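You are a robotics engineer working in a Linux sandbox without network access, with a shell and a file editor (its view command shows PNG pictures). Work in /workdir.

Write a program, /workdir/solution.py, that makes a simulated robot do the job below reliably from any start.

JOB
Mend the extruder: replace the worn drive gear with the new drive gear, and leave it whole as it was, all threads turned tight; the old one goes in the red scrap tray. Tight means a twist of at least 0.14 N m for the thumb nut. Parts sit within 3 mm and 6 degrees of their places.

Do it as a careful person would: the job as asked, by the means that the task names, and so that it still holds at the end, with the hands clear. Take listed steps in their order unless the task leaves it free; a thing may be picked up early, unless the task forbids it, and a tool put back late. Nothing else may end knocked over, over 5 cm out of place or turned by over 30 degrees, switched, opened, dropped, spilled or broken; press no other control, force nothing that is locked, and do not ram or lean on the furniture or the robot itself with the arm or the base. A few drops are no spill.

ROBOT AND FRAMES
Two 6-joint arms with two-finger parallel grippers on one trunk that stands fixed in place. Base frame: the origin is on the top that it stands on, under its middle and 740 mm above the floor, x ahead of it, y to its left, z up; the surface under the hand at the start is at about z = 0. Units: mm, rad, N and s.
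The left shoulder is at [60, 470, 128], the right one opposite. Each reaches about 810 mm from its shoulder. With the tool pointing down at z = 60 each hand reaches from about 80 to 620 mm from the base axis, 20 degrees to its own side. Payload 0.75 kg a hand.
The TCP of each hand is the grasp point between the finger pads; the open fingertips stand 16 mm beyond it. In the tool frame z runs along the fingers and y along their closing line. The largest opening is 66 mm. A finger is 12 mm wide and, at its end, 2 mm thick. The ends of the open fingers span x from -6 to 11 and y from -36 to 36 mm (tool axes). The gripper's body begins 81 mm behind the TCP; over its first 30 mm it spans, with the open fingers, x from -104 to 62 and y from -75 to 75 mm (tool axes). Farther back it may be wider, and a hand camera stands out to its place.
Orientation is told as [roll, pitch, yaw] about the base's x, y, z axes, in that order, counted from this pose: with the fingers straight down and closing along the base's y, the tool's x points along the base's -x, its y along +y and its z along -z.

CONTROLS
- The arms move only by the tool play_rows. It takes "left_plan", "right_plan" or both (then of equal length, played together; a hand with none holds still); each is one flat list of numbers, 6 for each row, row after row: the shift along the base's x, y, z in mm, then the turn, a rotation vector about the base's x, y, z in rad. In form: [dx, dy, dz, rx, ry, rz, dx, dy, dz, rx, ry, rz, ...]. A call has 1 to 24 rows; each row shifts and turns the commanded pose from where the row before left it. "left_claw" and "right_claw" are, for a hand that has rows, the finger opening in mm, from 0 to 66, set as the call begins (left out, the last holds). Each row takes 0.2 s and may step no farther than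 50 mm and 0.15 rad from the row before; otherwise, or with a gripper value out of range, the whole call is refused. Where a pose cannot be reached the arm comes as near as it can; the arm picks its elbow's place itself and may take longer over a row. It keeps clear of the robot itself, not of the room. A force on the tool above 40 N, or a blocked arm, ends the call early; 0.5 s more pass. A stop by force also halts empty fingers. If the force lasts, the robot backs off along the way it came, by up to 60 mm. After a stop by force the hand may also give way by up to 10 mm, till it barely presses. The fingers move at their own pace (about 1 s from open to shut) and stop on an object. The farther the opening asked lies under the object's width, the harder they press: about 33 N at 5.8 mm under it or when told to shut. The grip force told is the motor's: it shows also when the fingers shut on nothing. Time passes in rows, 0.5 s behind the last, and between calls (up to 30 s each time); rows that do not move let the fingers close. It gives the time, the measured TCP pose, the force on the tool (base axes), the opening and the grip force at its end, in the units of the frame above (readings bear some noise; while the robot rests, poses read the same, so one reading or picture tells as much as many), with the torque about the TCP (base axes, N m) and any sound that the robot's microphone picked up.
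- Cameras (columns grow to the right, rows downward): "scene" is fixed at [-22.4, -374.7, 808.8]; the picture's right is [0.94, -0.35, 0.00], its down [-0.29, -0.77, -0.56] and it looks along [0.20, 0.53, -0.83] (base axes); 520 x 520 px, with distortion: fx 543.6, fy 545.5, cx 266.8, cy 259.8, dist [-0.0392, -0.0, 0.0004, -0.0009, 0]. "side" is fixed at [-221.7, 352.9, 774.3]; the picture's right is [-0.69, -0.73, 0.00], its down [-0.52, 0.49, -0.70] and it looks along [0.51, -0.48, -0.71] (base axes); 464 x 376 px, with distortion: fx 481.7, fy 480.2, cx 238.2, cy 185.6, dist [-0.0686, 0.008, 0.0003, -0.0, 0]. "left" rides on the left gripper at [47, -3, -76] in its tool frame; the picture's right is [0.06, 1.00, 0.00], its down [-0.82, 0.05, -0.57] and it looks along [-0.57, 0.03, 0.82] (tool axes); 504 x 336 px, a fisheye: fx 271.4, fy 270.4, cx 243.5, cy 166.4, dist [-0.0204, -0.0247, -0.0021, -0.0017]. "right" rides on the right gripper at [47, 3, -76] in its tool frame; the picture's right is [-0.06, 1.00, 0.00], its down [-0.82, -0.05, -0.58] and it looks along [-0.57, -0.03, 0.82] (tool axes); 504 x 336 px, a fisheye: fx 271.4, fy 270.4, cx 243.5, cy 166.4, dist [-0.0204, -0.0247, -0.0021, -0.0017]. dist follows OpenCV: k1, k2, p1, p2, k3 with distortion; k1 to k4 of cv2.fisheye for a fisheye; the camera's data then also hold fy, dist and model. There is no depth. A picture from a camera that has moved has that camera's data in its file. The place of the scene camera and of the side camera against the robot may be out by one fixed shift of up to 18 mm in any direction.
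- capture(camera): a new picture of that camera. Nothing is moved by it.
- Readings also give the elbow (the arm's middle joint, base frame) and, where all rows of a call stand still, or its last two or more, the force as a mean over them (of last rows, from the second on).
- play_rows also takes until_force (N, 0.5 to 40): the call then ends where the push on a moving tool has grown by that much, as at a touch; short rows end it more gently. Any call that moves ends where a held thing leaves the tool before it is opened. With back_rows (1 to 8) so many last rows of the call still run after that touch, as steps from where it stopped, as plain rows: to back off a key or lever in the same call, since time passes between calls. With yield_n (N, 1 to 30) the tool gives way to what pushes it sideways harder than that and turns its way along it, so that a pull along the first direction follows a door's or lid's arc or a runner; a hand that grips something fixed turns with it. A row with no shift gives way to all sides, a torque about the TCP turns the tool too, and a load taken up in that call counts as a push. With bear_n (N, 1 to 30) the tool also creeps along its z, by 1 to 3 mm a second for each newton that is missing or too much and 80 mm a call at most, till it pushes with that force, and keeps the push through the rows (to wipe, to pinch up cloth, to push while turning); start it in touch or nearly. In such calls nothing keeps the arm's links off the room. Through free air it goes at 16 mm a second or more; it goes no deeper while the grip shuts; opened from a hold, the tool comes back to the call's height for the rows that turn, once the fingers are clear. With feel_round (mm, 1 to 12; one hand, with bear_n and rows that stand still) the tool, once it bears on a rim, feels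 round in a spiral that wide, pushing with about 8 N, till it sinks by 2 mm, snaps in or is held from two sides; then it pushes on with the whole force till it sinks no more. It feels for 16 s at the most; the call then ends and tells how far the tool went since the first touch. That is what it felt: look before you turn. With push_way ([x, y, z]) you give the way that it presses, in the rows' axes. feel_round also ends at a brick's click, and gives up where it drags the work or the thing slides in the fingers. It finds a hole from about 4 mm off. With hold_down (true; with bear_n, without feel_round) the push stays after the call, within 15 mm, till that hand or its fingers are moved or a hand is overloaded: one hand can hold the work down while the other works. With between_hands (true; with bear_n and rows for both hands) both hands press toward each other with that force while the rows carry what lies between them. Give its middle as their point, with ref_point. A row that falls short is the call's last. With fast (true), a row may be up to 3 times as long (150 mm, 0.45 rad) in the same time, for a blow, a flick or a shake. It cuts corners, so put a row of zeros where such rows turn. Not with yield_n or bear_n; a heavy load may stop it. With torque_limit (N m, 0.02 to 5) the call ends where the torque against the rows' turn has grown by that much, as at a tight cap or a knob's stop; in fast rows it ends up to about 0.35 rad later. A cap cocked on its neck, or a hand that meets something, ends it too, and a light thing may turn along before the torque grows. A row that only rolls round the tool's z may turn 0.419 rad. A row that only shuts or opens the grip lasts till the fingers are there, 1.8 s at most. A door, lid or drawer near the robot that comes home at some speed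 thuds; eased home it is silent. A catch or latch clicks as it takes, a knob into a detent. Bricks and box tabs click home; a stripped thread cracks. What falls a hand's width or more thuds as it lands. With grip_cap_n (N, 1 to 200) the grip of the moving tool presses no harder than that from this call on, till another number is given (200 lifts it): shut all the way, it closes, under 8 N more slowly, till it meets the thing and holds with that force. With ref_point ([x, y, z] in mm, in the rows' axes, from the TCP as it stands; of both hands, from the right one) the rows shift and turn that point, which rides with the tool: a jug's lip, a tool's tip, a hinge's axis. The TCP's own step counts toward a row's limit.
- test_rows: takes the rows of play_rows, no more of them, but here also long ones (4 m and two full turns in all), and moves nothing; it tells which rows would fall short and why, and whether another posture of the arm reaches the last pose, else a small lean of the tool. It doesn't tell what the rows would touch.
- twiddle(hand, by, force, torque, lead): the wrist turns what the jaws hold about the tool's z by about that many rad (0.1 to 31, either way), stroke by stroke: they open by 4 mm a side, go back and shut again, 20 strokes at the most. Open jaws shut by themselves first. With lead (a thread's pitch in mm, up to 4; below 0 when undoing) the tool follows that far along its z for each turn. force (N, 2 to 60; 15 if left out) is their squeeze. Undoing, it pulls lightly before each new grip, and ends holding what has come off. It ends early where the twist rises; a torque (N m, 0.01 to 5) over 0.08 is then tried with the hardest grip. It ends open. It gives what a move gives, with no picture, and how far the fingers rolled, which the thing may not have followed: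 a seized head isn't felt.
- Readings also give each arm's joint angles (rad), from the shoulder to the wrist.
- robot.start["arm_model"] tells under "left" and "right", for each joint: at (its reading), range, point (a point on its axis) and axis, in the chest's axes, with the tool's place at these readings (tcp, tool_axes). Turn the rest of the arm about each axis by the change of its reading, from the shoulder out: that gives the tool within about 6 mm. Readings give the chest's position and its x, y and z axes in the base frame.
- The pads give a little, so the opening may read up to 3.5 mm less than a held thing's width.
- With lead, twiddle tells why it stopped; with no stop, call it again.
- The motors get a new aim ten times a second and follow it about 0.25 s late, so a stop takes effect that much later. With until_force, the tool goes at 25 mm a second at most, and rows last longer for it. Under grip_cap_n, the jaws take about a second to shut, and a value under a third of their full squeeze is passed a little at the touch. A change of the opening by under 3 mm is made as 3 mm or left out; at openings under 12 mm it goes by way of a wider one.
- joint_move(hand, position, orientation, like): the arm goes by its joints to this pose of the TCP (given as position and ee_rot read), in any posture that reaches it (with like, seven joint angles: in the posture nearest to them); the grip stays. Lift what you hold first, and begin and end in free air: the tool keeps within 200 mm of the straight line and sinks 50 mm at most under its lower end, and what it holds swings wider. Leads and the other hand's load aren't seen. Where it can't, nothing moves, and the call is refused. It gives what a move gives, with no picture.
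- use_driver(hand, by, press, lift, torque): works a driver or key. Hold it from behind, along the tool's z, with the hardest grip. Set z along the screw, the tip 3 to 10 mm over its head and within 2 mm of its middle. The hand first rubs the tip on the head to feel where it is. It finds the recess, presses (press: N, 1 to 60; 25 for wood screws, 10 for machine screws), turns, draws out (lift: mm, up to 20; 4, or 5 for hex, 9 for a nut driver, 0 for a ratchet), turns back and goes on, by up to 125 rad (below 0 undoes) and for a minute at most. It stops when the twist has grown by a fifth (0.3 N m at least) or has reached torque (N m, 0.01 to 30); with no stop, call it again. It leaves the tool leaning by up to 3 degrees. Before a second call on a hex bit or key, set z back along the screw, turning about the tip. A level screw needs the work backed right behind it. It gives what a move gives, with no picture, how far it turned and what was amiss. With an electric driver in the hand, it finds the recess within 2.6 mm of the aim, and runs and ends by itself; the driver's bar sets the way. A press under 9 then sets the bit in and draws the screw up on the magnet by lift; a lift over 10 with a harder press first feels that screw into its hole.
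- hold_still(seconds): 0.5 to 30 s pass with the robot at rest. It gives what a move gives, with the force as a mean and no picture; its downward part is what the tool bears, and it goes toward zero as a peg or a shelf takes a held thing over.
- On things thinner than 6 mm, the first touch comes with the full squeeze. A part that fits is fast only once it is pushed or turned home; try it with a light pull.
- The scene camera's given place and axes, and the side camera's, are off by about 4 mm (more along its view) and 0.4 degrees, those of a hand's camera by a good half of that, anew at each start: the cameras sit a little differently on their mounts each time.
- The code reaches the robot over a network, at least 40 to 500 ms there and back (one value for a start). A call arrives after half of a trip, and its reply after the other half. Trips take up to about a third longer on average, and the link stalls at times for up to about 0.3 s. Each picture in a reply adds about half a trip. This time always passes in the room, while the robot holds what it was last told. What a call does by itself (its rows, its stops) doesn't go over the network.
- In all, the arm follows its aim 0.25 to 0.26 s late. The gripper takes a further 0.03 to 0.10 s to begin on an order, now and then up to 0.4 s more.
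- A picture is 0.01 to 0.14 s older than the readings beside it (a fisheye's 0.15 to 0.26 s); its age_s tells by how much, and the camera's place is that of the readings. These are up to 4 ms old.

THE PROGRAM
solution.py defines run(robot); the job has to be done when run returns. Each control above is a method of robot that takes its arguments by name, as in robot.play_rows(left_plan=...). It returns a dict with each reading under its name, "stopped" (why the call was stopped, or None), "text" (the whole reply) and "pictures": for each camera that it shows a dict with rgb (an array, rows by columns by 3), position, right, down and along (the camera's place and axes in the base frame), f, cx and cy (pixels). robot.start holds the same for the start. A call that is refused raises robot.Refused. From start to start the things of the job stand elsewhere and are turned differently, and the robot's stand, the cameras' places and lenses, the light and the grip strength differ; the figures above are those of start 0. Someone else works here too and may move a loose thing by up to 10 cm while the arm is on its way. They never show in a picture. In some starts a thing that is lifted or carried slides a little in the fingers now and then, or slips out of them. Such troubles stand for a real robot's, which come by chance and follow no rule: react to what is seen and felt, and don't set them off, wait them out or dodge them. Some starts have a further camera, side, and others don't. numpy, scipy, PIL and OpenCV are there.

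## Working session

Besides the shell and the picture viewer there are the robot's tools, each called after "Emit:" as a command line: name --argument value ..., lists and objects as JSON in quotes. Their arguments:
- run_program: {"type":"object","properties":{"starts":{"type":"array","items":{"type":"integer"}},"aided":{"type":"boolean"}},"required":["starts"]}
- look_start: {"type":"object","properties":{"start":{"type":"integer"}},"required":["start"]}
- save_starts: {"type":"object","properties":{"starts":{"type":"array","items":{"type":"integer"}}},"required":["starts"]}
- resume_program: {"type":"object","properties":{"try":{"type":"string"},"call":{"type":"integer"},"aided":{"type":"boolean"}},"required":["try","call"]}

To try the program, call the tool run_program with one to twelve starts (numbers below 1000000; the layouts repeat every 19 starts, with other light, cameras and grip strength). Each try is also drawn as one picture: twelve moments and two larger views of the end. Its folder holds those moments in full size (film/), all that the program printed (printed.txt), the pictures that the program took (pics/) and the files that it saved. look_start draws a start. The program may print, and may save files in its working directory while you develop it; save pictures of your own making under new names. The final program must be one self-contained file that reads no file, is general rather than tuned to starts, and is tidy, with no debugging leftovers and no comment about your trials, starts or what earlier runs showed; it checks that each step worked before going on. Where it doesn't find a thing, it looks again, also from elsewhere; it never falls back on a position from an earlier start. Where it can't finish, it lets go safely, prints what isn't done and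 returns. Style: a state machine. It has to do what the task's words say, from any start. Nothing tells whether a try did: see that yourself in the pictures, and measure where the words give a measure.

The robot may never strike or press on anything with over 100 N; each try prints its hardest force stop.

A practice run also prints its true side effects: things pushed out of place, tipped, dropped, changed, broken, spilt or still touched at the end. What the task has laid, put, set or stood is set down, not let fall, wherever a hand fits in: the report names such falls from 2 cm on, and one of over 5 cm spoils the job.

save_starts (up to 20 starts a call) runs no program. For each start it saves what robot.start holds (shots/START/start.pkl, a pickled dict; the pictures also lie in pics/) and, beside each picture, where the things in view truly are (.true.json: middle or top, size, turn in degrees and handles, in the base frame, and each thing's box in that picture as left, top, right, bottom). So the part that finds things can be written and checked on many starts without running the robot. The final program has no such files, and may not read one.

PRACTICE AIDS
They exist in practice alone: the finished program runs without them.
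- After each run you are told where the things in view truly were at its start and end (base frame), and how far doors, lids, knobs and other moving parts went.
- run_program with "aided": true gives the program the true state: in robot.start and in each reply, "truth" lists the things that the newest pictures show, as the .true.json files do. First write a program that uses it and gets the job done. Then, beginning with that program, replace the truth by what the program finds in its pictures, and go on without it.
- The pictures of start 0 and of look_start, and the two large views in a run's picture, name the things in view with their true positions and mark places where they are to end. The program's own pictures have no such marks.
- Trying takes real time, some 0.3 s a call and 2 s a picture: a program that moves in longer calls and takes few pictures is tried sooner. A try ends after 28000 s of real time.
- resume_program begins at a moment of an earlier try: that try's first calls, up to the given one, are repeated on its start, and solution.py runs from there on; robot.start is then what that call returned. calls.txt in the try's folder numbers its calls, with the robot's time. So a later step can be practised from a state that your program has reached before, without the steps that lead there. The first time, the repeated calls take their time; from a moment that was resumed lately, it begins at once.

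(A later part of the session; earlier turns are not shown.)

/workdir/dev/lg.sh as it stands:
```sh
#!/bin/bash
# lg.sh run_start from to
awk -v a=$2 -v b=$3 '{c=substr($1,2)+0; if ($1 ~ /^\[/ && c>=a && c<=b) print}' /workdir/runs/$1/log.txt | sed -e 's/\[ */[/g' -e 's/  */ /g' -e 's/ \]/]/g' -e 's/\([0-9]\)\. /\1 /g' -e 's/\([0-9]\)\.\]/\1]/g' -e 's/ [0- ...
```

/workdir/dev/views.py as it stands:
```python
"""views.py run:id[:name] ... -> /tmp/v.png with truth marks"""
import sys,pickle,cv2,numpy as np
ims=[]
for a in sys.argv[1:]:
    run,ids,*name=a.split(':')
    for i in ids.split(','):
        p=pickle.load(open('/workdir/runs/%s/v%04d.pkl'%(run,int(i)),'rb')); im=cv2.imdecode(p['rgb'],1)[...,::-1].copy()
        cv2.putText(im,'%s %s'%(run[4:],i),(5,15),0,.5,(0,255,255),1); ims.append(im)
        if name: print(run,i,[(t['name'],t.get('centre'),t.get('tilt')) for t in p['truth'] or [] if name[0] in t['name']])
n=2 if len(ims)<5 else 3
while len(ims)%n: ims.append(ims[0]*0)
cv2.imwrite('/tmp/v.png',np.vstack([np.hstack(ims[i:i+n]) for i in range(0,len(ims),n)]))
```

Emit:
run_program --starts '[106,112,113,114,115,116,117,118,119,120]' --aided true

```text
start 106: the program ran to its end; ended at 1847 s after 1074 calls; force stops 0; side effects: none; picture: runs/032_start106/film.png
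truly, at the start (base frame, mm): new drive gear middle [170.0, 69.0, 9.0], turned -173.0 degrees; heat sink middle [255.0, -20.0, 58.0], turned -90.0 degrees; spacer middle [235.0, 0.0, 69.0], turned -90.0 degrees; cooling fan middle [255.0, -20.0, 80.0], turned -90.0 degrees; thumb nut middle [275.0, -40.0, 93.0], turned -90.0 degrees; thumb nut middle [235.0, 0.0, 93.0], turned -90.0 degrees; red scrap tray top [360.0, 13.0, 4.0], turned 50.0 degrees; scrap tray middle [360.0, 13.0, 14.0], turned 50.0 degrees; extruder leaflet middle [577.0, 48.0, 133.0], turned -84.0 degrees; oil can middle [650.0, -320.0, 93.0], turned -70.0 degrees
truly, at the end (base frame, mm): heat sink middle [255.0, -19.0, 58.0], turned -90.0 degrees; spacer middle [275.0, -39.0, 69.0], turned -91.0 degrees; spacer middle [235.0, 1.0, 69.0], turned -91.0 degrees; cooling fan middle [255.0, -20.0, 80.0], turned -90.0 degrees; thumb nut middle [275.0, -40.0, 93.0], turned -103.0 degrees; thumb nut middle [235.0, 0.0, 93.0], turned 129.0 degrees; worn drive gear middle [357.0, 9.0, 13.0], turned -12.0 degrees; red scrap tray top [360.0, 13.0, 4.0], turned 50.0 degrees; scrap tray middle [360.0, 13.0, 14.0], turned 50.0 degrees
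T@250 set_down: DROP thumb nut
T@391 set_down: DROP heat sink
T@460 fit: DROP new gear
T@735 fit: DROP thumb nut
The new gear is fitted, the extruder is whole and tight, and the worn gear lies in the tray.

start 112: the program ran to its end; ended at 2990 s after 1701 calls; force stops 0; side effects: none; picture: runs/032_start112/film.png
truly, at the start (base frame, mm): new drive gear middle [152.0, 47.0, 9.0], turned 113.0 degrees; heat sink middle [255.0, 80.0, 58.0], turned -90.0 degrees; spacer middle [275.0, 60.0, 69.0], turned -90.0 degrees; spacer middle [235.0, 100.0, 69.0], turned -90.0 degrees; cooling fan middle [255.0, 80.0, 80.0], turned -90.0 degrees; thumb nut middle [275.0, 60.0, 93.0], turned -90.0 degrees; thumb nut middle [235.0, 100.0, 93.0], turned -90.0 degrees; worn drive gear middle [255.0, 80.0, 40.0], turned -90.0 degrees; red scrap tray top [213.0, -46.0, 4.0], turned 66.0 degrees; scrap tray middle [213.0, -46.0, 14.0], turned 66.0 degrees; extruder leaflet middle [583.0, 117.0, 133.0], turned -90.0 degrees
truly, at the end (base frame, mm): new drive gear middle [255.0, 80.0, 40.0], turned 132.0 degrees; heat sink middle [255.0, 79.0, 58.0], turned -90.0 degrees; spacer middle [275.0, 59.0, 69.0], turned -109.0 degrees; spacer middle [236.0, 100.0, 69.0], turned -117.0 degrees; cooling fan middle [256.0, 79.0, 80.0], turned -90.0 degrees; thumb nut middle [275.0, 60.0, 93.0], turned -108.0 degrees; thumb nut middle [235.0, 100.0, 93.0], turned 24.0 degrees; worn drive gear middle [213.0, -48.0, 13.0], turned -71.0 degrees; red scrap tray top [213.0, -48.0, 4.0], turned 66.0 degrees; scrap tray middle [213.0, -48.0, 14.0], turned 66.0 degrees; spider abdomen middle [274.0, -694.0, 54.0], turned 0.0 degrees; extruder leaflet middle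 [583.0, 117.0, 133.0], turned -90.0 degrees
T@151 set_down: DROP thumb nut
T@247 set_down: DROP thumb nut
T@342 lift_off: the spacer sticks
T@482 fit: DROP new gear
T@618 fit: DROP spacer
T@909 pick_up: the fingers did not close on the spacer
The new gear is fitted, the extruder is whole and tight, and the worn gear lies in the tray.

start 113: the program ran to its end; ended at 2536 s after 1439 calls; force stops 0; side effects: none; picture: runs/032_start113/film.png
truly, at the start (base frame, mm): new drive gear middle [230.0, 28.0, 9.0], turned -5.0 degrees; heat sink middle [155.0, 80.0, 58.0], turned -90.0 degrees; spacer middle [175.0, 60.0, 69.0], turned -90.0 degrees; spacer middle [135.0, 100.0, 69.0], turned -90.0 degrees; cooling fan middle [155.0, 80.0, 80.0], turned -90.0 degrees; thumb nut middle [175.0, 60.0, 93.0], turned -90.0 degrees; thumb nut middle [135.0, 100.0, 93.0], turned -90.0 degrees; red scrap tray top [141.0, -121.0, 4.0], turned -149.0 degrees; extruder leaflet middle [404.0, 203.0, 133.0], turned -91.0 degrees; scrap tray middle [141.0, -121.0, 14.0], turned -149.0 degrees; oil can middle [550.0, -220.0, 93.0], turned -70.0 degrees
truly, at the end (base frame, mm): new drive gear middle [155.0, 80.0, 40.0], turned 24.0 degrees; heat sink middle [154.0, 79.0, 58.0], turned -90.0 degrees; spacer middle [135.0, 99.0, 70.0], turned 147.0 degrees; spacer middle [175.0, 60.0, 70.0], turned -70.0 degrees; cooling fan middle [154.0, 81.0, 81.0], turned -90.0 degrees; thumb nut middle [295.0, 196.0, 7.0], turned 9.0 degrees; thumb nut middle [211.0, 225.0, 7.0], turned 155.0 degrees; worn drive gear middle [142.0, -122.0, 13.0], turned -114.0 degrees; red scrap tray top [141.0, -121.0, 4.0], turned -149.0 degrees; scrap tray middle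 [141.0, -121.0, 14.0], turned -149.0 degrees; extruder leaflet middle [404.0, 203.0, 133.0], turned -91.0 degrees; oil can middle [550.0, -220.0, 93.0], turned -70.0 degrees; spider abdomen middle [173.0, -694.0, 54.0], turned 0.0 degrees
T@250 set_down: DROP thumb nut
T@601 fit: DROP spacer
T@640 pick_up: the fingers did not close on the spacer
T@714 set_down: DROP spacer
T@1229 fit: DROP thumb nut
T@1238 make_room: there is no way to grasp the thumb nut
T@1274 make_room: there is no way to grasp the thumb nut
T@1290 make_room: there is no way to grasp the thumb nut
T@1439 make_room: there is no way to grasp the thumb nut
HALT

start 114: the program ran to its end; ended at 3567 s after 1739 calls; force stops 0; side effects: none; picture: runs/032_start114/film.png
truly, at the start (base frame, mm): new drive gear middle [245.0, 106.0, 9.0], turned -60.0 degrees; heat sink middle [155.0, -20.0, 58.0], turned -90.0 degrees; spacer middle [175.0, -40.0, 69.0], turned -90.0 degrees; spacer middle [135.0, 0.0, 69.0], turned -90.0 degrees; cooling fan middle [155.0, -20.0, 80.0], turned -90.0 degrees; thumb nut middle [175.0, -40.0, 93.0], turned -90.0 degrees; thumb nut middle [135.0, 0.0, 93.0], turned -90.0 degrees; red scrap tray top [246.0, -87.0, 4.0], turned -38.0 degrees; extruder leaflet middle [452.0, 64.0, 133.0], turned -84.0 degrees; scrap tray middle [246.0, -87.0, 14.0], turned -38.0 degrees; oil can middle [550.0, -320.0, 93.0], turned -70.0 degrees
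truly, at the end (base frame, mm): heat sink middle [155.0, -20.0, 58.0], turned -90.0 degrees; spacer middle [175.0, -39.0, 69.0], turned -81.0 degrees; spacer middle [135.0, 1.0, 69.0], turned -90.0 degrees; cooling fan middle [155.0, -19.0, 80.0], turned -90.0 degrees; thumb nut middle [175.0, -40.0, 93.0], turned 132.0 degrees; thumb nut middle [135.0, 0.0, 93.0], turned -98.0 degrees; worn drive gear middle [247.0, -86.0, 13.0], turned -132.0 degrees; red scrap tray top [246.0, -87.0, 4.0], turned -38.0 degrees; scrap tray middle [246.0, -87.0, 14.0], turned -38.0 degrees; extruder leaflet middle [452.0, 64.0, 133.0], turned -84.0 degrees; oil can middle [550.0, -320.0, 93.0], turned -70.0 degrees
T@197 set_down: DROP thumb nut
T@303 set_down: DROP thumb nut
T@408 set_down: DROP spacer
T@440 set_down: DROP heat sink
T@660 pick_up: the heat sink lies the other way up
T@903 search: the heat sink is not to be seen
T@1065 pick_up: the heat sink lies the other way up
T@1247 check_seat: the spacer does not sit in its place
T@1301 fit: the spacer does not go all the way down
T@1323 fit: the spacer does not go all the way down
The new gear is fitted, the extruder is whole and tight, and the worn gear lies in the tray.

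start 115: the program ran to its end; ended at 3239 s after 1840 calls; force stops 0; side effects: none; picture: runs/032_start115/film.png
truly, at the start (base frame, mm): new drive gear middle [339.0, 45.0, 9.0], turned -137.0 degrees; heat sink middle [255.0, 30.0, 58.0], turned -90.0 degrees; spacer middle [275.0, 10.0, 69.0], turned -90.0 degrees; spacer middle [235.0, 50.0, 69.0], turned -90.0 degrees; cooling fan middle [255.0, 30.0, 80.0], turned -90.0 degrees; thumb nut middle [275.0, 10.0, 93.0], turned -90.0 degrees; thumb nut middle [235.0, 50.0, 93.0], turned -90.0 degrees; red scrap tray top [134.0, -49.0, 4.0], turned -120.0 degrees; extruder leaflet middle [509.0, 111.0, 133.0], turned -80.0 degrees; scrap tray middle [134.0, -49.0, 14.0], turned -120.0 degrees; oil can middle [650.0, -270.0, 93.0], turned -70.0 degrees
truly, at the end (base frame, mm): heat sink middle [255.0, 30.0, 58.0], turned -90.0 degrees; spacer middle [235.0, 51.0, 69.0], turned -74.0 degrees; spacer middle [275.0, 9.0, 69.0], turned -74.0 degrees; cooling fan middle [255.0, 31.0, 80.0], turned -90.0 degrees; thumb nut middle [275.0, 10.0, 93.0], turned 71.0 degrees; thumb nut middle [235.0, 50.0, 93.0], turned 74.0 degrees; worn drive gear middle [130.0, -47.0, 13.0], turned -70.0 degrees; red scrap tray top [134.0, -49.0, 4.0], turned -120.0 degrees; scrap tray middle [134.0, -49.0, 14.0], turned -120.0 degrees; extruder leaflet middle [509.0, 111.0, 133.0], turned -80.0 degrees
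T@477 fit: DROP new gear
T@544 set_down: DROP new gear
T@596 pick_up: the new gear lies the other way up
T@623 set_down: DROP new gear
T@678 pick_up: the new gear lies the other way up
T@891 fit: DROP spacer
T@1394 make_room: there is no way to grasp the spacer
The new gear is fitted, the extruder is whole and tight, and the worn gear lies in the tray.

start 116: the program ran to its end; ended at 3283 s after 2129 calls; force stops 0; side effects: none; picture: runs/032_start116/film.png
truly, at the start (base frame, mm): new drive gear middle [98.0, -105.0, 9.0], turned -117.0 degrees; heat sink middle [255.0, -20.0, 58.0], turned -90.0 degrees; spacer middle [275.0, -40.0, 69.0], turned -90.0 degrees; spacer middle [235.0, 0.0, 69.0], turned -90.0 degrees; cooling fan middle [255.0, -20.0, 80.0], turned -90.0 degrees; thumb nut middle [275.0, -40.0, 93.0], turned -90.0 degrees; thumb nut middle [235.0, 0.0, 93.0], turned -90.0 degrees; red scrap tray top [368.0, -98.0, 4.0], turned -103.0 degrees; extruder leaflet middle [543.0, 37.0, 133.0], turned -87.0 degrees; scrap tray middle [368.0, -98.0, 14.0], turned -103.0 degrees; oil can middle [650.0, -320.0, 93.0], turned -70.0 degrees
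truly, at the end (base frame, mm): new drive gear middle [255.0, -20.0, 40.0], turned -59.0 degrees; heat sink middle [254.0, -21.0, 58.0], turned -90.0 degrees; spacer middle [276.0, -40.0, 70.0], turned 112.0 degrees; spacer middle [235.0, 0.0, 70.0], turned -89.0 degrees; cooling fan middle [256.0, -20.0, 81.0], turned -90.0 degrees; thumb nut middle [308.0, -28.0, 10.0], turned -165.0 degrees; thumb nut middle [192.0, -222.0, 7.0], turned -171.0 degrees; worn drive gear middle [368.0, -97.0, 13.0], turned -49.0 degrees; red scrap tray top [368.0, -98.0, 4.0], turned -103.0 degrees; scrap tray middle [368.0, -98.0, 14.0], turned -103.0 degrees
T@252 set_down: DROP thumb nut
T@284 set_down: DROP fan
T@573 fit: DROP spacer
T@603 fit: DROP spacer
T@708 fit:  6 (right hand): the held thing left the tool; the commanded
T@867 pick_up: the thumb nut lies the other way up
T@980 search: the thumb nut is not to be seen
T@999 make_room: there is no way to grasp the thumb nut
T@1265 search: the thumb nut is not to be seen
T@1271 make_room: there is no way to grasp the thumb nut
T@1433 search: the thumb nut is not to be seen
T@1439 make_room: there is no way to grasp the thumb nut
T@1696 pick_up: the fingers did not close on the thumb nut
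T@1805 search: the thumb nut is not to be seen
T@1913 search: the thumb nut is not to be seen
T@2021 search: the thumb nut is not to be seen
T@2129 search: the thumb nut is not to be seen
HALT

start 117: the program ran to its end; ended at 2282 s after 1116 calls; force stops 0; side effects: none; picture: runs/032_start117/film.png
truly, at the start (base frame, mm): new drive gear middle [304.0, 50.0, 9.0], turned 67.0 degrees; heat sink middle [155.0, 80.0, 58.0], turned -90.0 degrees; spacer middle [175.0, 60.0, 69.0], turned -90.0 degrees; spacer middle [135.0, 100.0, 69.0], turned -90.0 degrees; cooling fan middle [155.0, 80.0, 80.0], turned -90.0 degrees; thumb nut middle [175.0, 60.0, 93.0], turned -90.0 degrees; thumb nut middle [135.0, 100.0, 93.0], turned -90.0 degrees; worn drive gear middle [155.0, 80.0, 40.0], turned -90.0 degrees; red scrap tray top [161.0, -61.0, 4.0], turned 30.0 degrees; extruder leaflet middle [473.0, 110.0, 133.0], turned -82.0 degrees; spider abdomen middle [174.0, -694.0, 54.0], turned 0.0 degrees; long spider leg middle [182.0, -764.0, 43.0], turned 0.0 degrees; scrap tray middle [161.0, -61.0, 14.0], turned 30.0 degrees; pen pot middle [550.0, -674.0, 49.0], turned -90.0 degrees; oil can middle [550.0, -220.0, 93.0], turned -70.0 degrees
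truly, at the end (base frame, mm): new drive gear middle [155.0, 80.0, 40.0], turned 95.0 degrees; heat sink middle [154.0, 80.0, 58.0], turned -90.0 degrees; spacer middle [136.0, 100.0, 69.0], turned -90.0 degrees; cooling fan middle [156.0, 79.0, 80.0], turned -90.0 degrees; thumb nut middle [175.0, 60.0, 93.0], turned 116.0 degrees; thumb nut middle [135.0, 100.0, 93.0], turned 113.0 degrees; worn drive gear middle [162.0, -18.0, 37.0], turned -128.0 degrees; red scrap tray top [161.0, -61.0, 4.0], turned 30.0 degrees; scrap tray middle [161.0, -61.0, 14.0], turned 30.0 degrees; extruder leaflet middle [473.0, 110.0, 133.0], turned -82.0 degrees; oil can middle [550.0, -220.0, 93.0], turned -70.0 degrees; spider abdomen middle [174.0, -694.0, 54.0], turned 0.0 degrees
T@403 set_down: DROP heat sink
T@442 scrap: DROP worn gear
T@462 make_room: there is no way to grasp the worn gear
T@490 make_room: there is no way to grasp the worn gear
T@549 fit: DROP new gear
T@629 set_down: DROP heat sink
The new gear is fitted, the extruder is whole and tight, and the worn gear lies in the tray.

start 118: the program ran to its end; ended at 3445 s after 1793 calls; force stops 0; side effects: ex worn was dropped, not set down; picture: runs/032_start118/film.png
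truly, at the start (base frame, mm): new drive gear middle [307.0, 186.0, 9.0], turned -137.0 degrees; heat sink middle [205.0, 80.0, 58.0], turned -90.0 degrees; spacer middle [225.0, 60.0, 69.0], turned -90.0 degrees; spacer middle [185.0, 100.0, 69.0], turned -90.0 degrees; cooling fan middle [205.0, 80.0, 80.0], turned -90.0 degrees; thumb nut middle [225.0, 60.0, 93.0], turned -90.0 degrees; thumb nut middle [185.0, 100.0, 93.0], turned -90.0 degrees; red scrap tray top [236.0, -62.0, 4.0], turned 145.0 degrees; scrap tray middle [236.0, -62.0, 14.0], turned 145.0 degrees; extruder leaflet middle [487.0, 99.0, 133.0], turned -91.0 degrees; oil can middle [600.0, -220.0, 93.0], turned -70.0 degrees
truly, at the end (base frame, mm): new drive gear middle [205.0, 80.0, 40.0], turned -64.0 degrees; heat sink middle [205.0, 80.0, 58.0], turned -90.0 degrees; spacer middle [225.0, 61.0, 69.0], turned 148.0 degrees; spacer middle [185.0, 99.0, 69.0], turned -46.0 degrees; cooling fan middle [206.0, 80.0, 80.0], turned -90.0 degrees; thumb nut middle [225.0, 60.0, 93.0], turned 76.0 degrees; thumb nut middle [396.0, 397.0, 10.0], turned 126.0 degrees; worn drive gear middle [217.0, 37.0, 13.0], turned -88.0 degrees; red scrap tray top [236.0, -62.0, 4.0], turned 145.0 degrees; scrap tray middle [236.0, -62.0, 14.0], turned 145.0 degrees; extruder leaflet middle [487.0, 99.0, 133.0], turned -91.0 degrees; spider abdomen middle [223.0, -694.0, 54.0], turned 0.0 degrees; oil can middle [600.0, -220.0, 93.0], turned -70.0 degrees
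T@151 set_down: DROP thumb nut
T@259 search: the thumb nut is not to be seen
T@367 search: the thumb nut is not to be seen
T@573 set_down: DROP spacer
T@604 set_down: DROP spacer
T@673 scrap: DROP worn gear
T@811 search: the worn gear is not to be seen
T@940 search: the worn gear is not to be seen
T@1469 search: the thumb nut is not to be seen
T@1577 search: the thumb nut is not to be seen
T@1685 search: the thumb nut is not to be seen
T@1793 search: the thumb nut is not to be seen
HALT

start 119: the program ran to its end; ended at 1697 s after 1090 calls; force stops 0; side effects: ex worn was dropped, not set down; picture: runs/032_start119/film.png
truly, at the start (base frame, mm): new drive gear middle [279.0, 162.0, 9.0], turned 2.0 degrees; heat sink middle [205.0, 30.0, 58.0], turned -90.0 degrees; spacer middle [225.0, 10.0, 69.0], turned -90.0 degrees; spacer middle [185.0, 50.0, 69.0], turned -90.0 degrees; cooling fan middle [205.0, 30.0, 80.0], turned -90.0 degrees; thumb nut middle [225.0, 10.0, 93.0], turned -90.0 degrees; thumb nut middle [185.0, 50.0, 93.0], turned -90.0 degrees; red scrap tray top [284.0, -148.0, 4.0], turned -78.0 degrees; scrap tray middle [284.0, -148.0, 14.0], turned -78.0 degrees; extruder leaflet middle [481.0, 114.0, 133.0], turned -89.0 degrees; oil can middle [600.0, -270.0, 93.0], turned -70.0 degrees
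truly, at the end (base frame, mm): heat sink middle [204.0, 29.0, 58.0], turned -90.0 degrees; spacer middle [225.0, 10.0, 69.0], turned -89.0 degrees; spacer middle [185.0, 49.0, 69.0], turned -91.0 degrees; cooling fan middle [205.0, 30.0, 80.0], turned -90.0 degrees; thumb nut middle [225.0, 10.0, 93.0], turned 94.0 degrees; thumb nut middle [185.0, 50.0, 93.0], turned 97.0 degrees; worn drive gear middle [277.0, -176.0, 13.0], turned 155.0 degrees; red scrap tray top [284.0, -148.0, 4.0], turned -78.0 degrees; scrap tray middle [284.0, -148.0, 14.0], turned -78.0 degrees; extruder leaflet middle [481.0, 114.0, 133.0], turned -89.0 degrees; oil can middle [600.0, -270.0, 93.0], turned -70.0 degrees
T@524 scrap: DROP worn gear
T@551 scrap: DROP worn gear
T@794 fit: DROP fan
The new gear is fitted, the extruder is whole and tight, and the worn gear lies in the tray.

start 120: the program ran to its end; ended at 1234 s after 691 calls; force stops 0; side effects: none; picture: runs/032_start120/film.png
truly, at the start (base frame, mm): new drive gear middle [103.0, 137.0, 9.0], turned 8.0 degrees; heat sink middle [205.0, 30.0, 58.0], turned -90.0 degrees; spacer middle [225.0, 10.0, 69.0], turned -90.0 degrees; spacer middle [185.0, 50.0, 69.0], turned -90.0 degrees; cooling fan middle [205.0, 30.0, 80.0], turned -90.0 degrees; thumb nut middle [225.0, 10.0, 93.0], turned -90.0 degrees; thumb nut middle [185.0, 50.0, 93.0], turned -90.0 degrees; red scrap tray top [185.0, -152.0, 4.0], turned 38.0 degrees; extruder leaflet middle [483.0, 133.0, 133.0], turned -91.0 degrees; scrap tray middle [185.0, -152.0, 14.0], turned 38.0 degrees; oil can middle [600.0, -270.0, 93.0], turned -70.0 degrees
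truly, at the end (base frame, mm): new drive gear middle [205.0, 30.0, 40.0], turned 83.0 degrees; heat sink middle [206.0, 29.0, 58.0], turned -90.0 degrees; spacer middle [230.0, 188.0, 6.0], turned -34.0 degrees; spacer middle [152.0, 214.0, 6.0], turned -89.0 degrees; cooling fan middle [266.0, 239.0, 6.0], turned -90.0 degrees; thumb nut middle [200.0, 260.0, 7.0], turned 155.0 degrees; thumb nut middle [143.0, 141.0, 10.0], turned -26.0 degrees; worn drive gear middle [184.0, -151.0, 13.0], turned 13.0 degrees; red scrap tray top [185.0, -152.0, 4.0], turned 38.0 degrees; extruder leaflet middle [483.0, 133.0, 133.0], turned -91.0 degrees; scrap tray middle [185.0, -152.0, 14.0], turned 38.0 degrees; oil can middle [600.0, -270.0, 93.0], turned -70.0 degrees; spider abdomen middle [223.0, -744.0, 54.0], turned 0.0 degrees
T@153 set_down: DROP thumb nut
T@300 set_down: DROP fan
T@368 set_down: DROP spacer
T@506 fit: DROP new gear
T@639 pick_up: the fingers do not get down beside the spacer
T@656 pick_up: the fingers do not get down beside the spacer
T@673 pick_up: the fingers do not get down beside the spacer
T@691 pick_up: the fingers do not get down beside the spacer
HALT
```

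```bash
cd /workdir; export OMP_NUM_THREADS=1; W=135 dev/lg.sh 032_start120 626 657 | grep -v "fit [0-9]* frame" | head -32; python3 dev/views.py 032_start120:633,636 032_start113:1238,1274 2>&1 | tail -1; W=135 dev/lg.sh 032_start113 1229 1290 | grep -E "spot|STATE" | head -12
```

```text
627 fit 123 sink ag 0.95 n 173 moved [1 0.6 1 0 0.1 -0.1]
627 fit 124 sink ag 0.56 n 175 moved [0.1 -0.1 0.6 -0 0 -0.1]
627 fit 125 sink ag 0.46 n 176 moved [-0.8 -0.7 0.5 -0 0.1 -0.1]
627 seated heat sink True [1 -0.98 0]
627 STATE pick_up ('spacer', 'loose')
628 move l travel [225.4 182.1 117.9] miss [0.2 -0.2 -1.8 0.1 0.2 0.4] F [-0.1 -0.6 1.6] op 26.9
630 fit 126 spacer ag 0.98 n 113 moved [-0.1 0.6 -0 -0.1 -0 -0]
631 move l pick_up [225.3 181.6 58.3] miss [-0.9 1.1 -0.4 0.4 0.3 -0] F [1.5 -0.2 1.3] op 26.9
633 fit 127 spacer ag 1.00 n 112 moved [0.3 0.3 -0.7 -0.1 0.1 0.1]
634 move l pick_up [225.7 181.8 31] miss [-0.2 -0.2 -0.7 -0.2 -0.1 -0.2] F [0.6 0.1 0.7] op 26.9
636 fit 128 spacer ag 1.00 n 113 moved [-0 -0.1 -0.2 -0.1 0.1 0.1]
636 side spacer False [(True, 0.97, False), (True, 0.94, False)]
637 move l settle [225.6 182 28.1] miss [-0.5 0.2 -0.3 -0.2 0 -0.1] F [1.3 0.1 0.7] op 26.9
638 move l feel [225.6 182 23.8] miss [0 0.2 -0.7 0.2 -0.1 0.3] F [0.5 -0.6 3.1] op 26.9
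639 move l feel [225.6 182 19.1] miss [-0.1 0.2 -5.2 0.2 0 0.3] F [-1.5 5.2 18.8] op 27.2
639 TROUBLE pick_up Trouble the fingers do not get down beside the spacer
639 STATE recover ('spacer', 'loose')
641 grip 26.9 -> 26.9 0.1 F [-0.8 -0.5 0.4]
643 move l lift [225.7 181.8 138] miss [0.2 0.5 0.8 0 0.1 0.1] F [0.2 0.5 -1.7] op 26.9
644 STATE pick_up ('spacer', 'loose')
645 move l travel [226.3 182.1 119.1] miss [-1 -1 0.2 0 0 -0] F [0 -0.4 0.8] op 26.9
647 fit 129 spacer ag 0.97 n 112 moved [-0.5 -0 -0.1 -0.1 0 0]
648 move l pick_up [225.8 182.1 59.2] miss [0.3 0.7 -0.6 -0.3 0 -0.2] F [-0.7 -0.1 0.6] op 26.9
650 fit 130 spacer ag 0.98 n 113 moved [0.2 0.2 -0.2 -0.1 -0 -0]
651 move l pick_up [226.1 182.1 31.5] miss [0.4 0.5 0.4 0 -0.2 -0] F [0.5 -0.5 0.6] op 26.9
653 fit 131 spacer ag 0.99 n 113 moved [0.3 -0.3 -0.1 -0.2 -0.1 -0.1]
653 side spacer False [(True, 0.24, False), (True, 0.24, False)]
654 move l feel [226.3 182.5 27.1] miss [-0.1 -0.5 -0 0.1 0.2 0] F [0.2 -0.6 0.3] op 26.9
655 move l feel [226.3 182.5 23.3] miss [-0.1 0.4 -1 0.2 0.1 -0] F [-2 2.3 5.2] op 26.9
656 move l feel [226.3 182.5 19.5] miss [-0.2 0.3 -4.8 0.3 0.2 0.1] F [-1.7 3 17.1] op 27.2
656 TROUBLE pick_up Trouble the fingers do not get down beside the spacer
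656 STATE recover ('spacer', 'loose')
1229 STATE recover ('thumb nut', 'held')
1232 STATE search ('thumb nut', 'lost')
1235 spot thumb nut (True,) view 1235 None 0.00
1235 spot thumb nut (False,) view 1235 (array([144.1, -134.2, 11.1]), array([0., 0., 1])) 0.25
1238 spot thumb nut (True,) view 1238 None 0.00
1238 spot thumb nut (False,) view 1238 (array([290.4, 196.2, 7.6]), array([0., -0., -1])) 0.96
1238 STATE pick_up ('thumb nut', 'loose')
1238 STATE make_room ('thumb nut', 'loose')
1238 STATE recover ('thumb nut', 'lost')
1241 STATE search ('thumb nut', 'lost')
1244 spot thumb nut () view 1244 (array([142 , -136.1, 10.9]), array([0., 0., 1])) 0.20
1247 spot thumb nut () view 1247 (array([143 , -137.4, 11.3]), array([0., 0., 1])) 0.32
```

View /tmp/v.png

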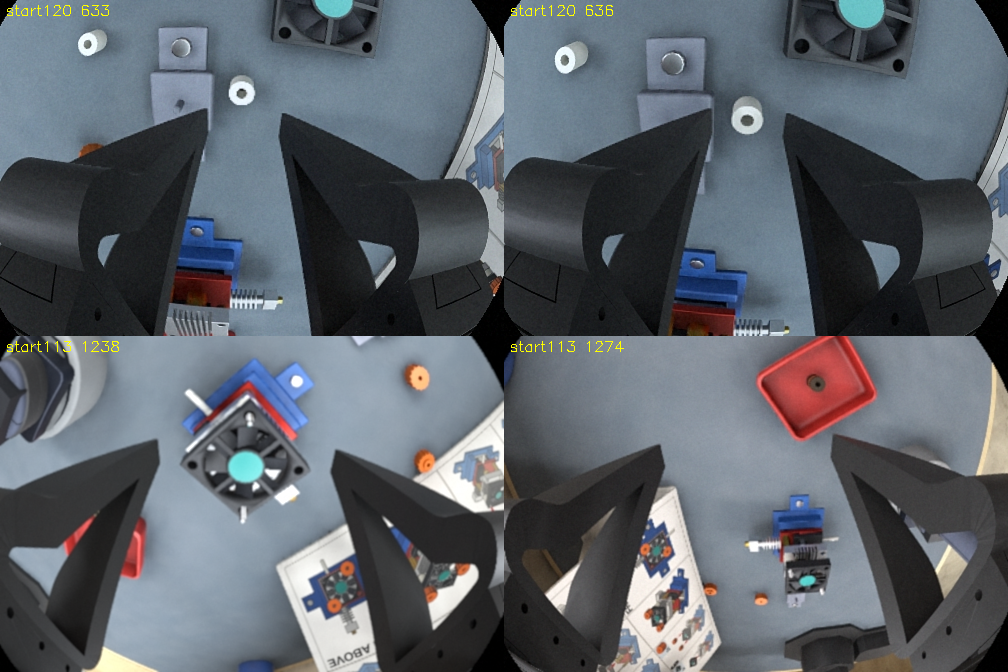

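```bash
cd /workdir; wc -l src/*.py; cat dev/build.sh; cat src/p00*.py src/p20*.py
```

```text
    76 src/p00_head.py
   421 src/p10_view.py
    82 src/p20_things.py
   348 src/p30_arm.py
   342 src/p40_bench.py
   779 src/p50_job.py
  2048 total
#!/bin/bash
# build.sh [dev|final] [extra file]
cd /workdir
if [ "$1" = final ]; then cat src/p[0-9]*.py > solution.py; else cat src/p[0-9]*.py $2 dev/z_dev.py > solution.py; fi
NOLOG=1 python3 -c "import solution" && wc -l solution.py
from collections import namedtuple
from functools import cache
from itertools import product

import numpy as np
import cv2
from scipy import ndimage
from scipy.spatial import ConvexHull
from scipy.spatial.transform import Rotation

DEG = np.pi / 180
UP = np.array([0.0, 0.0, 1.0])
TOOL_DOWN = np.diag([-1.0, 1.0, -1.0])


# ---------------------------------------------------------------- poses

def turn(vector):
    return Rotation.from_rotvec(np.asarray(vector, float)).as_matrix()


def turn_of(matrix):
    return Rotation.from_matrix(matrix).as_rotvec()


def pose(position=(0, 0, 0), rotation=None):
    T = np.eye(4)
    T[:3, 3] = position
    if rotation is not None:
        T[:3, :3] = rotation
    return T


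def inverse(T):
    return pose(-T[:3, :3].T @ T[:3, 3], T[:3, :3].T)


def place(T, points):
    return np.asarray(points, float) @ T[:3, :3].T + T[:3, 3]


def nearest_rotation(matrix):
    u, _, v = np.linalg.svd(matrix)
    return u @ v


def unit(v):
    v = np.asarray(v, float)
    return v / (np.linalg.norm(v, axis=-1, keepdims=True) + 1e-12)


def yaw_turn(angle):
    return turn([0, 0, angle])


def down(position, yaw):
    """A tool pose with the fingers straight down."""
    return pose(position, yaw_turn(yaw) @ TOOL_DOWN)


def raised(T, height):
    return pose((0, 0, height)) @ T


def wrap(angle, period=2 * np.pi):
    return (angle + period / 2) % period - period / 2


def difference(A, B):
    """The shift and the turn, in the parent's axes, that take pose B to pose A."""
    return np.r_[A[:3, 3] - B[:3, 3], turn_of(A[:3, :3] @ B[:3, :3].T)]


def moved(T, step):
    return pose(T[:3, 3] + step[:3], turn(step[3:]) @ T[:3, :3])



# ---------------------------------------------------------------- the things of the job

STUDS = ((20.0, -20.0), (-20.0, 20.0))
STUD_TIP, SHAFT_TIP, PLATE_TOP = 95.0, 48.0, 30.4
GEAR_TEETH = 26
LEANS = (-38 * DEG, 52 * DEG)
CORNERS = [(x, y) for x in (-20, 20) for y in (-20, 20)]

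FRAME = Shape(
    boxes=[("blue", -33.75, 33.75, -39.45, 39.45, 0, 2.9), ("blue", -11.65, 11.65, -61.8, 61.8, 0, 2.9),
           ("blue", -27, 27, -34, -21, 2.9, 18), ("blue", -27, 27, 21, 34, 2.9, 18),
           ("cover", -21, 21, -21, 21, 2.9, 25.2), ("red", -26.8, 26.8, -27, 26.7, 25.2, 30.4),
           ("black", -25.6, 10.8, -25.8, -12.3, 30.4, 38.1), ("cover", 27.5, 72, -17, 1, 19, 36),
           ("cover", -52, -27.5, -11, -5, 25, 31)],
    rods=[("white", 0, y, 4.35, 2.9, 6.4) for y in (-52.2, 52.2)] + [("white", 0, -15.5, 5.85, 38.1, 46.6)]
    + [("gold", x, y, 4.06, 30.4, 52) for x, y in STUDS] + [("white", x, y, 1.7, 52, STUD_TIP - 0.5) for x, y in STUDS])

EXTRUDER_ROOM = Shape(boxes=[("cover", -34, 34, -40, 40, 0, 19), ("cover", -12, 12, -62, 62, 0, 7),
                             ("cover", -31, 31, -31, 31, 0, 101), ("cover", -53, 74, -18, 2, 18, 37)])
STUD_ROOM = Shape(rods=[("cover", x, y, 5, 30, STUD_TIP) for x, y in STUDS] + [("cover", 0, 0, 2.5, 30, SHAFT_TIP)])
TRAY = Shape(boxes=[("red", -50, 50, y - 3, y + 3, 0, 28) for y in (-37, 37)]
             + [("red", x - 3, x + 3, -40, 40, 0, 28) for x in (-47, 47)])
TRAY_HALF, TRAY_FLOOR = np.array([50, 40]), 4.0
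ARM_FOOT = Shape(rods=[("cover", 0, 0, 130, -128, 20)])
TRUNK = Shape(rods=[("cover", 0, 0, 46, 0, 100), ("cover", 0, 0, 23, 0, 900)])

SHAPES = {
    "nut": Shape(rods=[("orange", 0, 0, 10.55, 3.3, 14.1), ("orange", 0, 0, 5, 0, 3.3)],
                 marks=[("hole", 0, 0, 2.06, z) for z in (0, 14.1)]),
    "fan": Shape(boxes=[("black", -24.9, 24.9, -24.9, 24.9, 0.2, 11)],
                 marks=[("teal", 0, 0, 9.1, 11)] + [("hole", x, y, 2.56, z) for x, y in CORNERS for z in (0.2, 11)]),
    "spacer": Shape(rods=[("chalk", 0, 0, 6, 0, 11)], marks=[("hole", 0, 0, 2.34, z) for z in (0, 11)], spacing=0.8),
    "sink": Shape(boxes=[("metal", 14, 25.05, -24.9, 24.9, 0, 12), ("metal", -25.05, -14, -24.9, 24.9, 0, 12),
                         ("cover", -14, 14, -24.9, 24.9, 0, 11.9)],
                  marks=[("hole", x, y, 2.56, z) for x, y in CORNERS for z in (0, 12)]),
    "worn": Shape(rods=[("black", 0, 0, 8, 0, 18)], spacing=0.8),
    "gear": Shape(rods=[("gold", 0, 0, 8, 0, 18)], marks=[("hole", 0, 0, 2.5, z) for z in (0, 18)], spacing=0.8),
}

BLADE = [(-1, -0.1, 15.2), (8.4, -0.1, 15.2), (9, 1.9, 14.9), (-1, 1.9, 14.9), (15.7, 17, -19.2), (-13, 17, -19.2),
         (-24.9, 6.6, -50.5), (19, 5.2, -38), (-25, 28, -50), (20, 27, -42)]
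KNUCKLE = [(x, y, z) for y in (7, 28.5) for x, z in ((20, -42), (26, -45.5), (27.5, -52), (25, -60), (20, -70),
                                                     (15, -80), (-25, -80), (-25, -50))]
GRIPPER_BODY = np.array([(x, y, z) for x in np.linspace(-104, 62, 18) for y in np.linspace(-75, 75, 16)
                         for z in (-81, -111, -150) if z == -81 or x in (-104, 62) or abs(y) == 75]
                        + [(x, y, z) for x in (-40, 0, 40) for y in (-40, 0, 40) for z in (-190, -230, -270)])
FINGER_EDGES = [((-0.92, -0.1, 15.12), (8.33, -0.05, 15.19), 6, 0.15, 0.85),
                ((-24.9, 6.59, -50.53), (-0.92, -0.1, 15.12), 30, 0.15, 0.97),
                ((8.99, 1.92, 14.81), (15.69, 16.97, -19.2), 16, 0.08, 0.75)]


def finger_points(points, side, opening):
    return np.array(points, float) * (1, side, 1) + (0, side * opening / 2, 0)


def filled(corners):
    """Points spread through the convex body that has these corners."""
    corners = np.array(corners, float)
    i, j = np.triu_indices(len(corners), 1)
    return np.vstack([corners] + [corners[i] + share * (corners[j] - corners[i]) for share in (0.12, 0.3, 0.5, 0.7, 0.88)])


@cache
def both_fingers(opening):
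    return np.vstack([finger_points(np.vstack([filled(BLADE), KNUCKLE]), side, opening) for side in (1, -1)])


class FingerOutline:
    """The edges of both fingers as the hand's camera sees them, in the tool's frame."""

    def __init__(self, opening):
        found = []
        for side in (1, -1):
            for a, b, count, first, last in FINGER_EDGES:
                a, b = finger_points([a, b], side, opening)
                share = np.linspace(first, last, count)[:, None]
                found.append(np.c_[a + (b - a) * share, np.tile(side * unit(b - a), (count, 1))])
        self.edges = np.vstack(found)
        self.weights = np.ones(len(self.edges))
        self.before, self.after = np.full(len(self.edges), "ground"), np.full(len(self.edges), "black")
```

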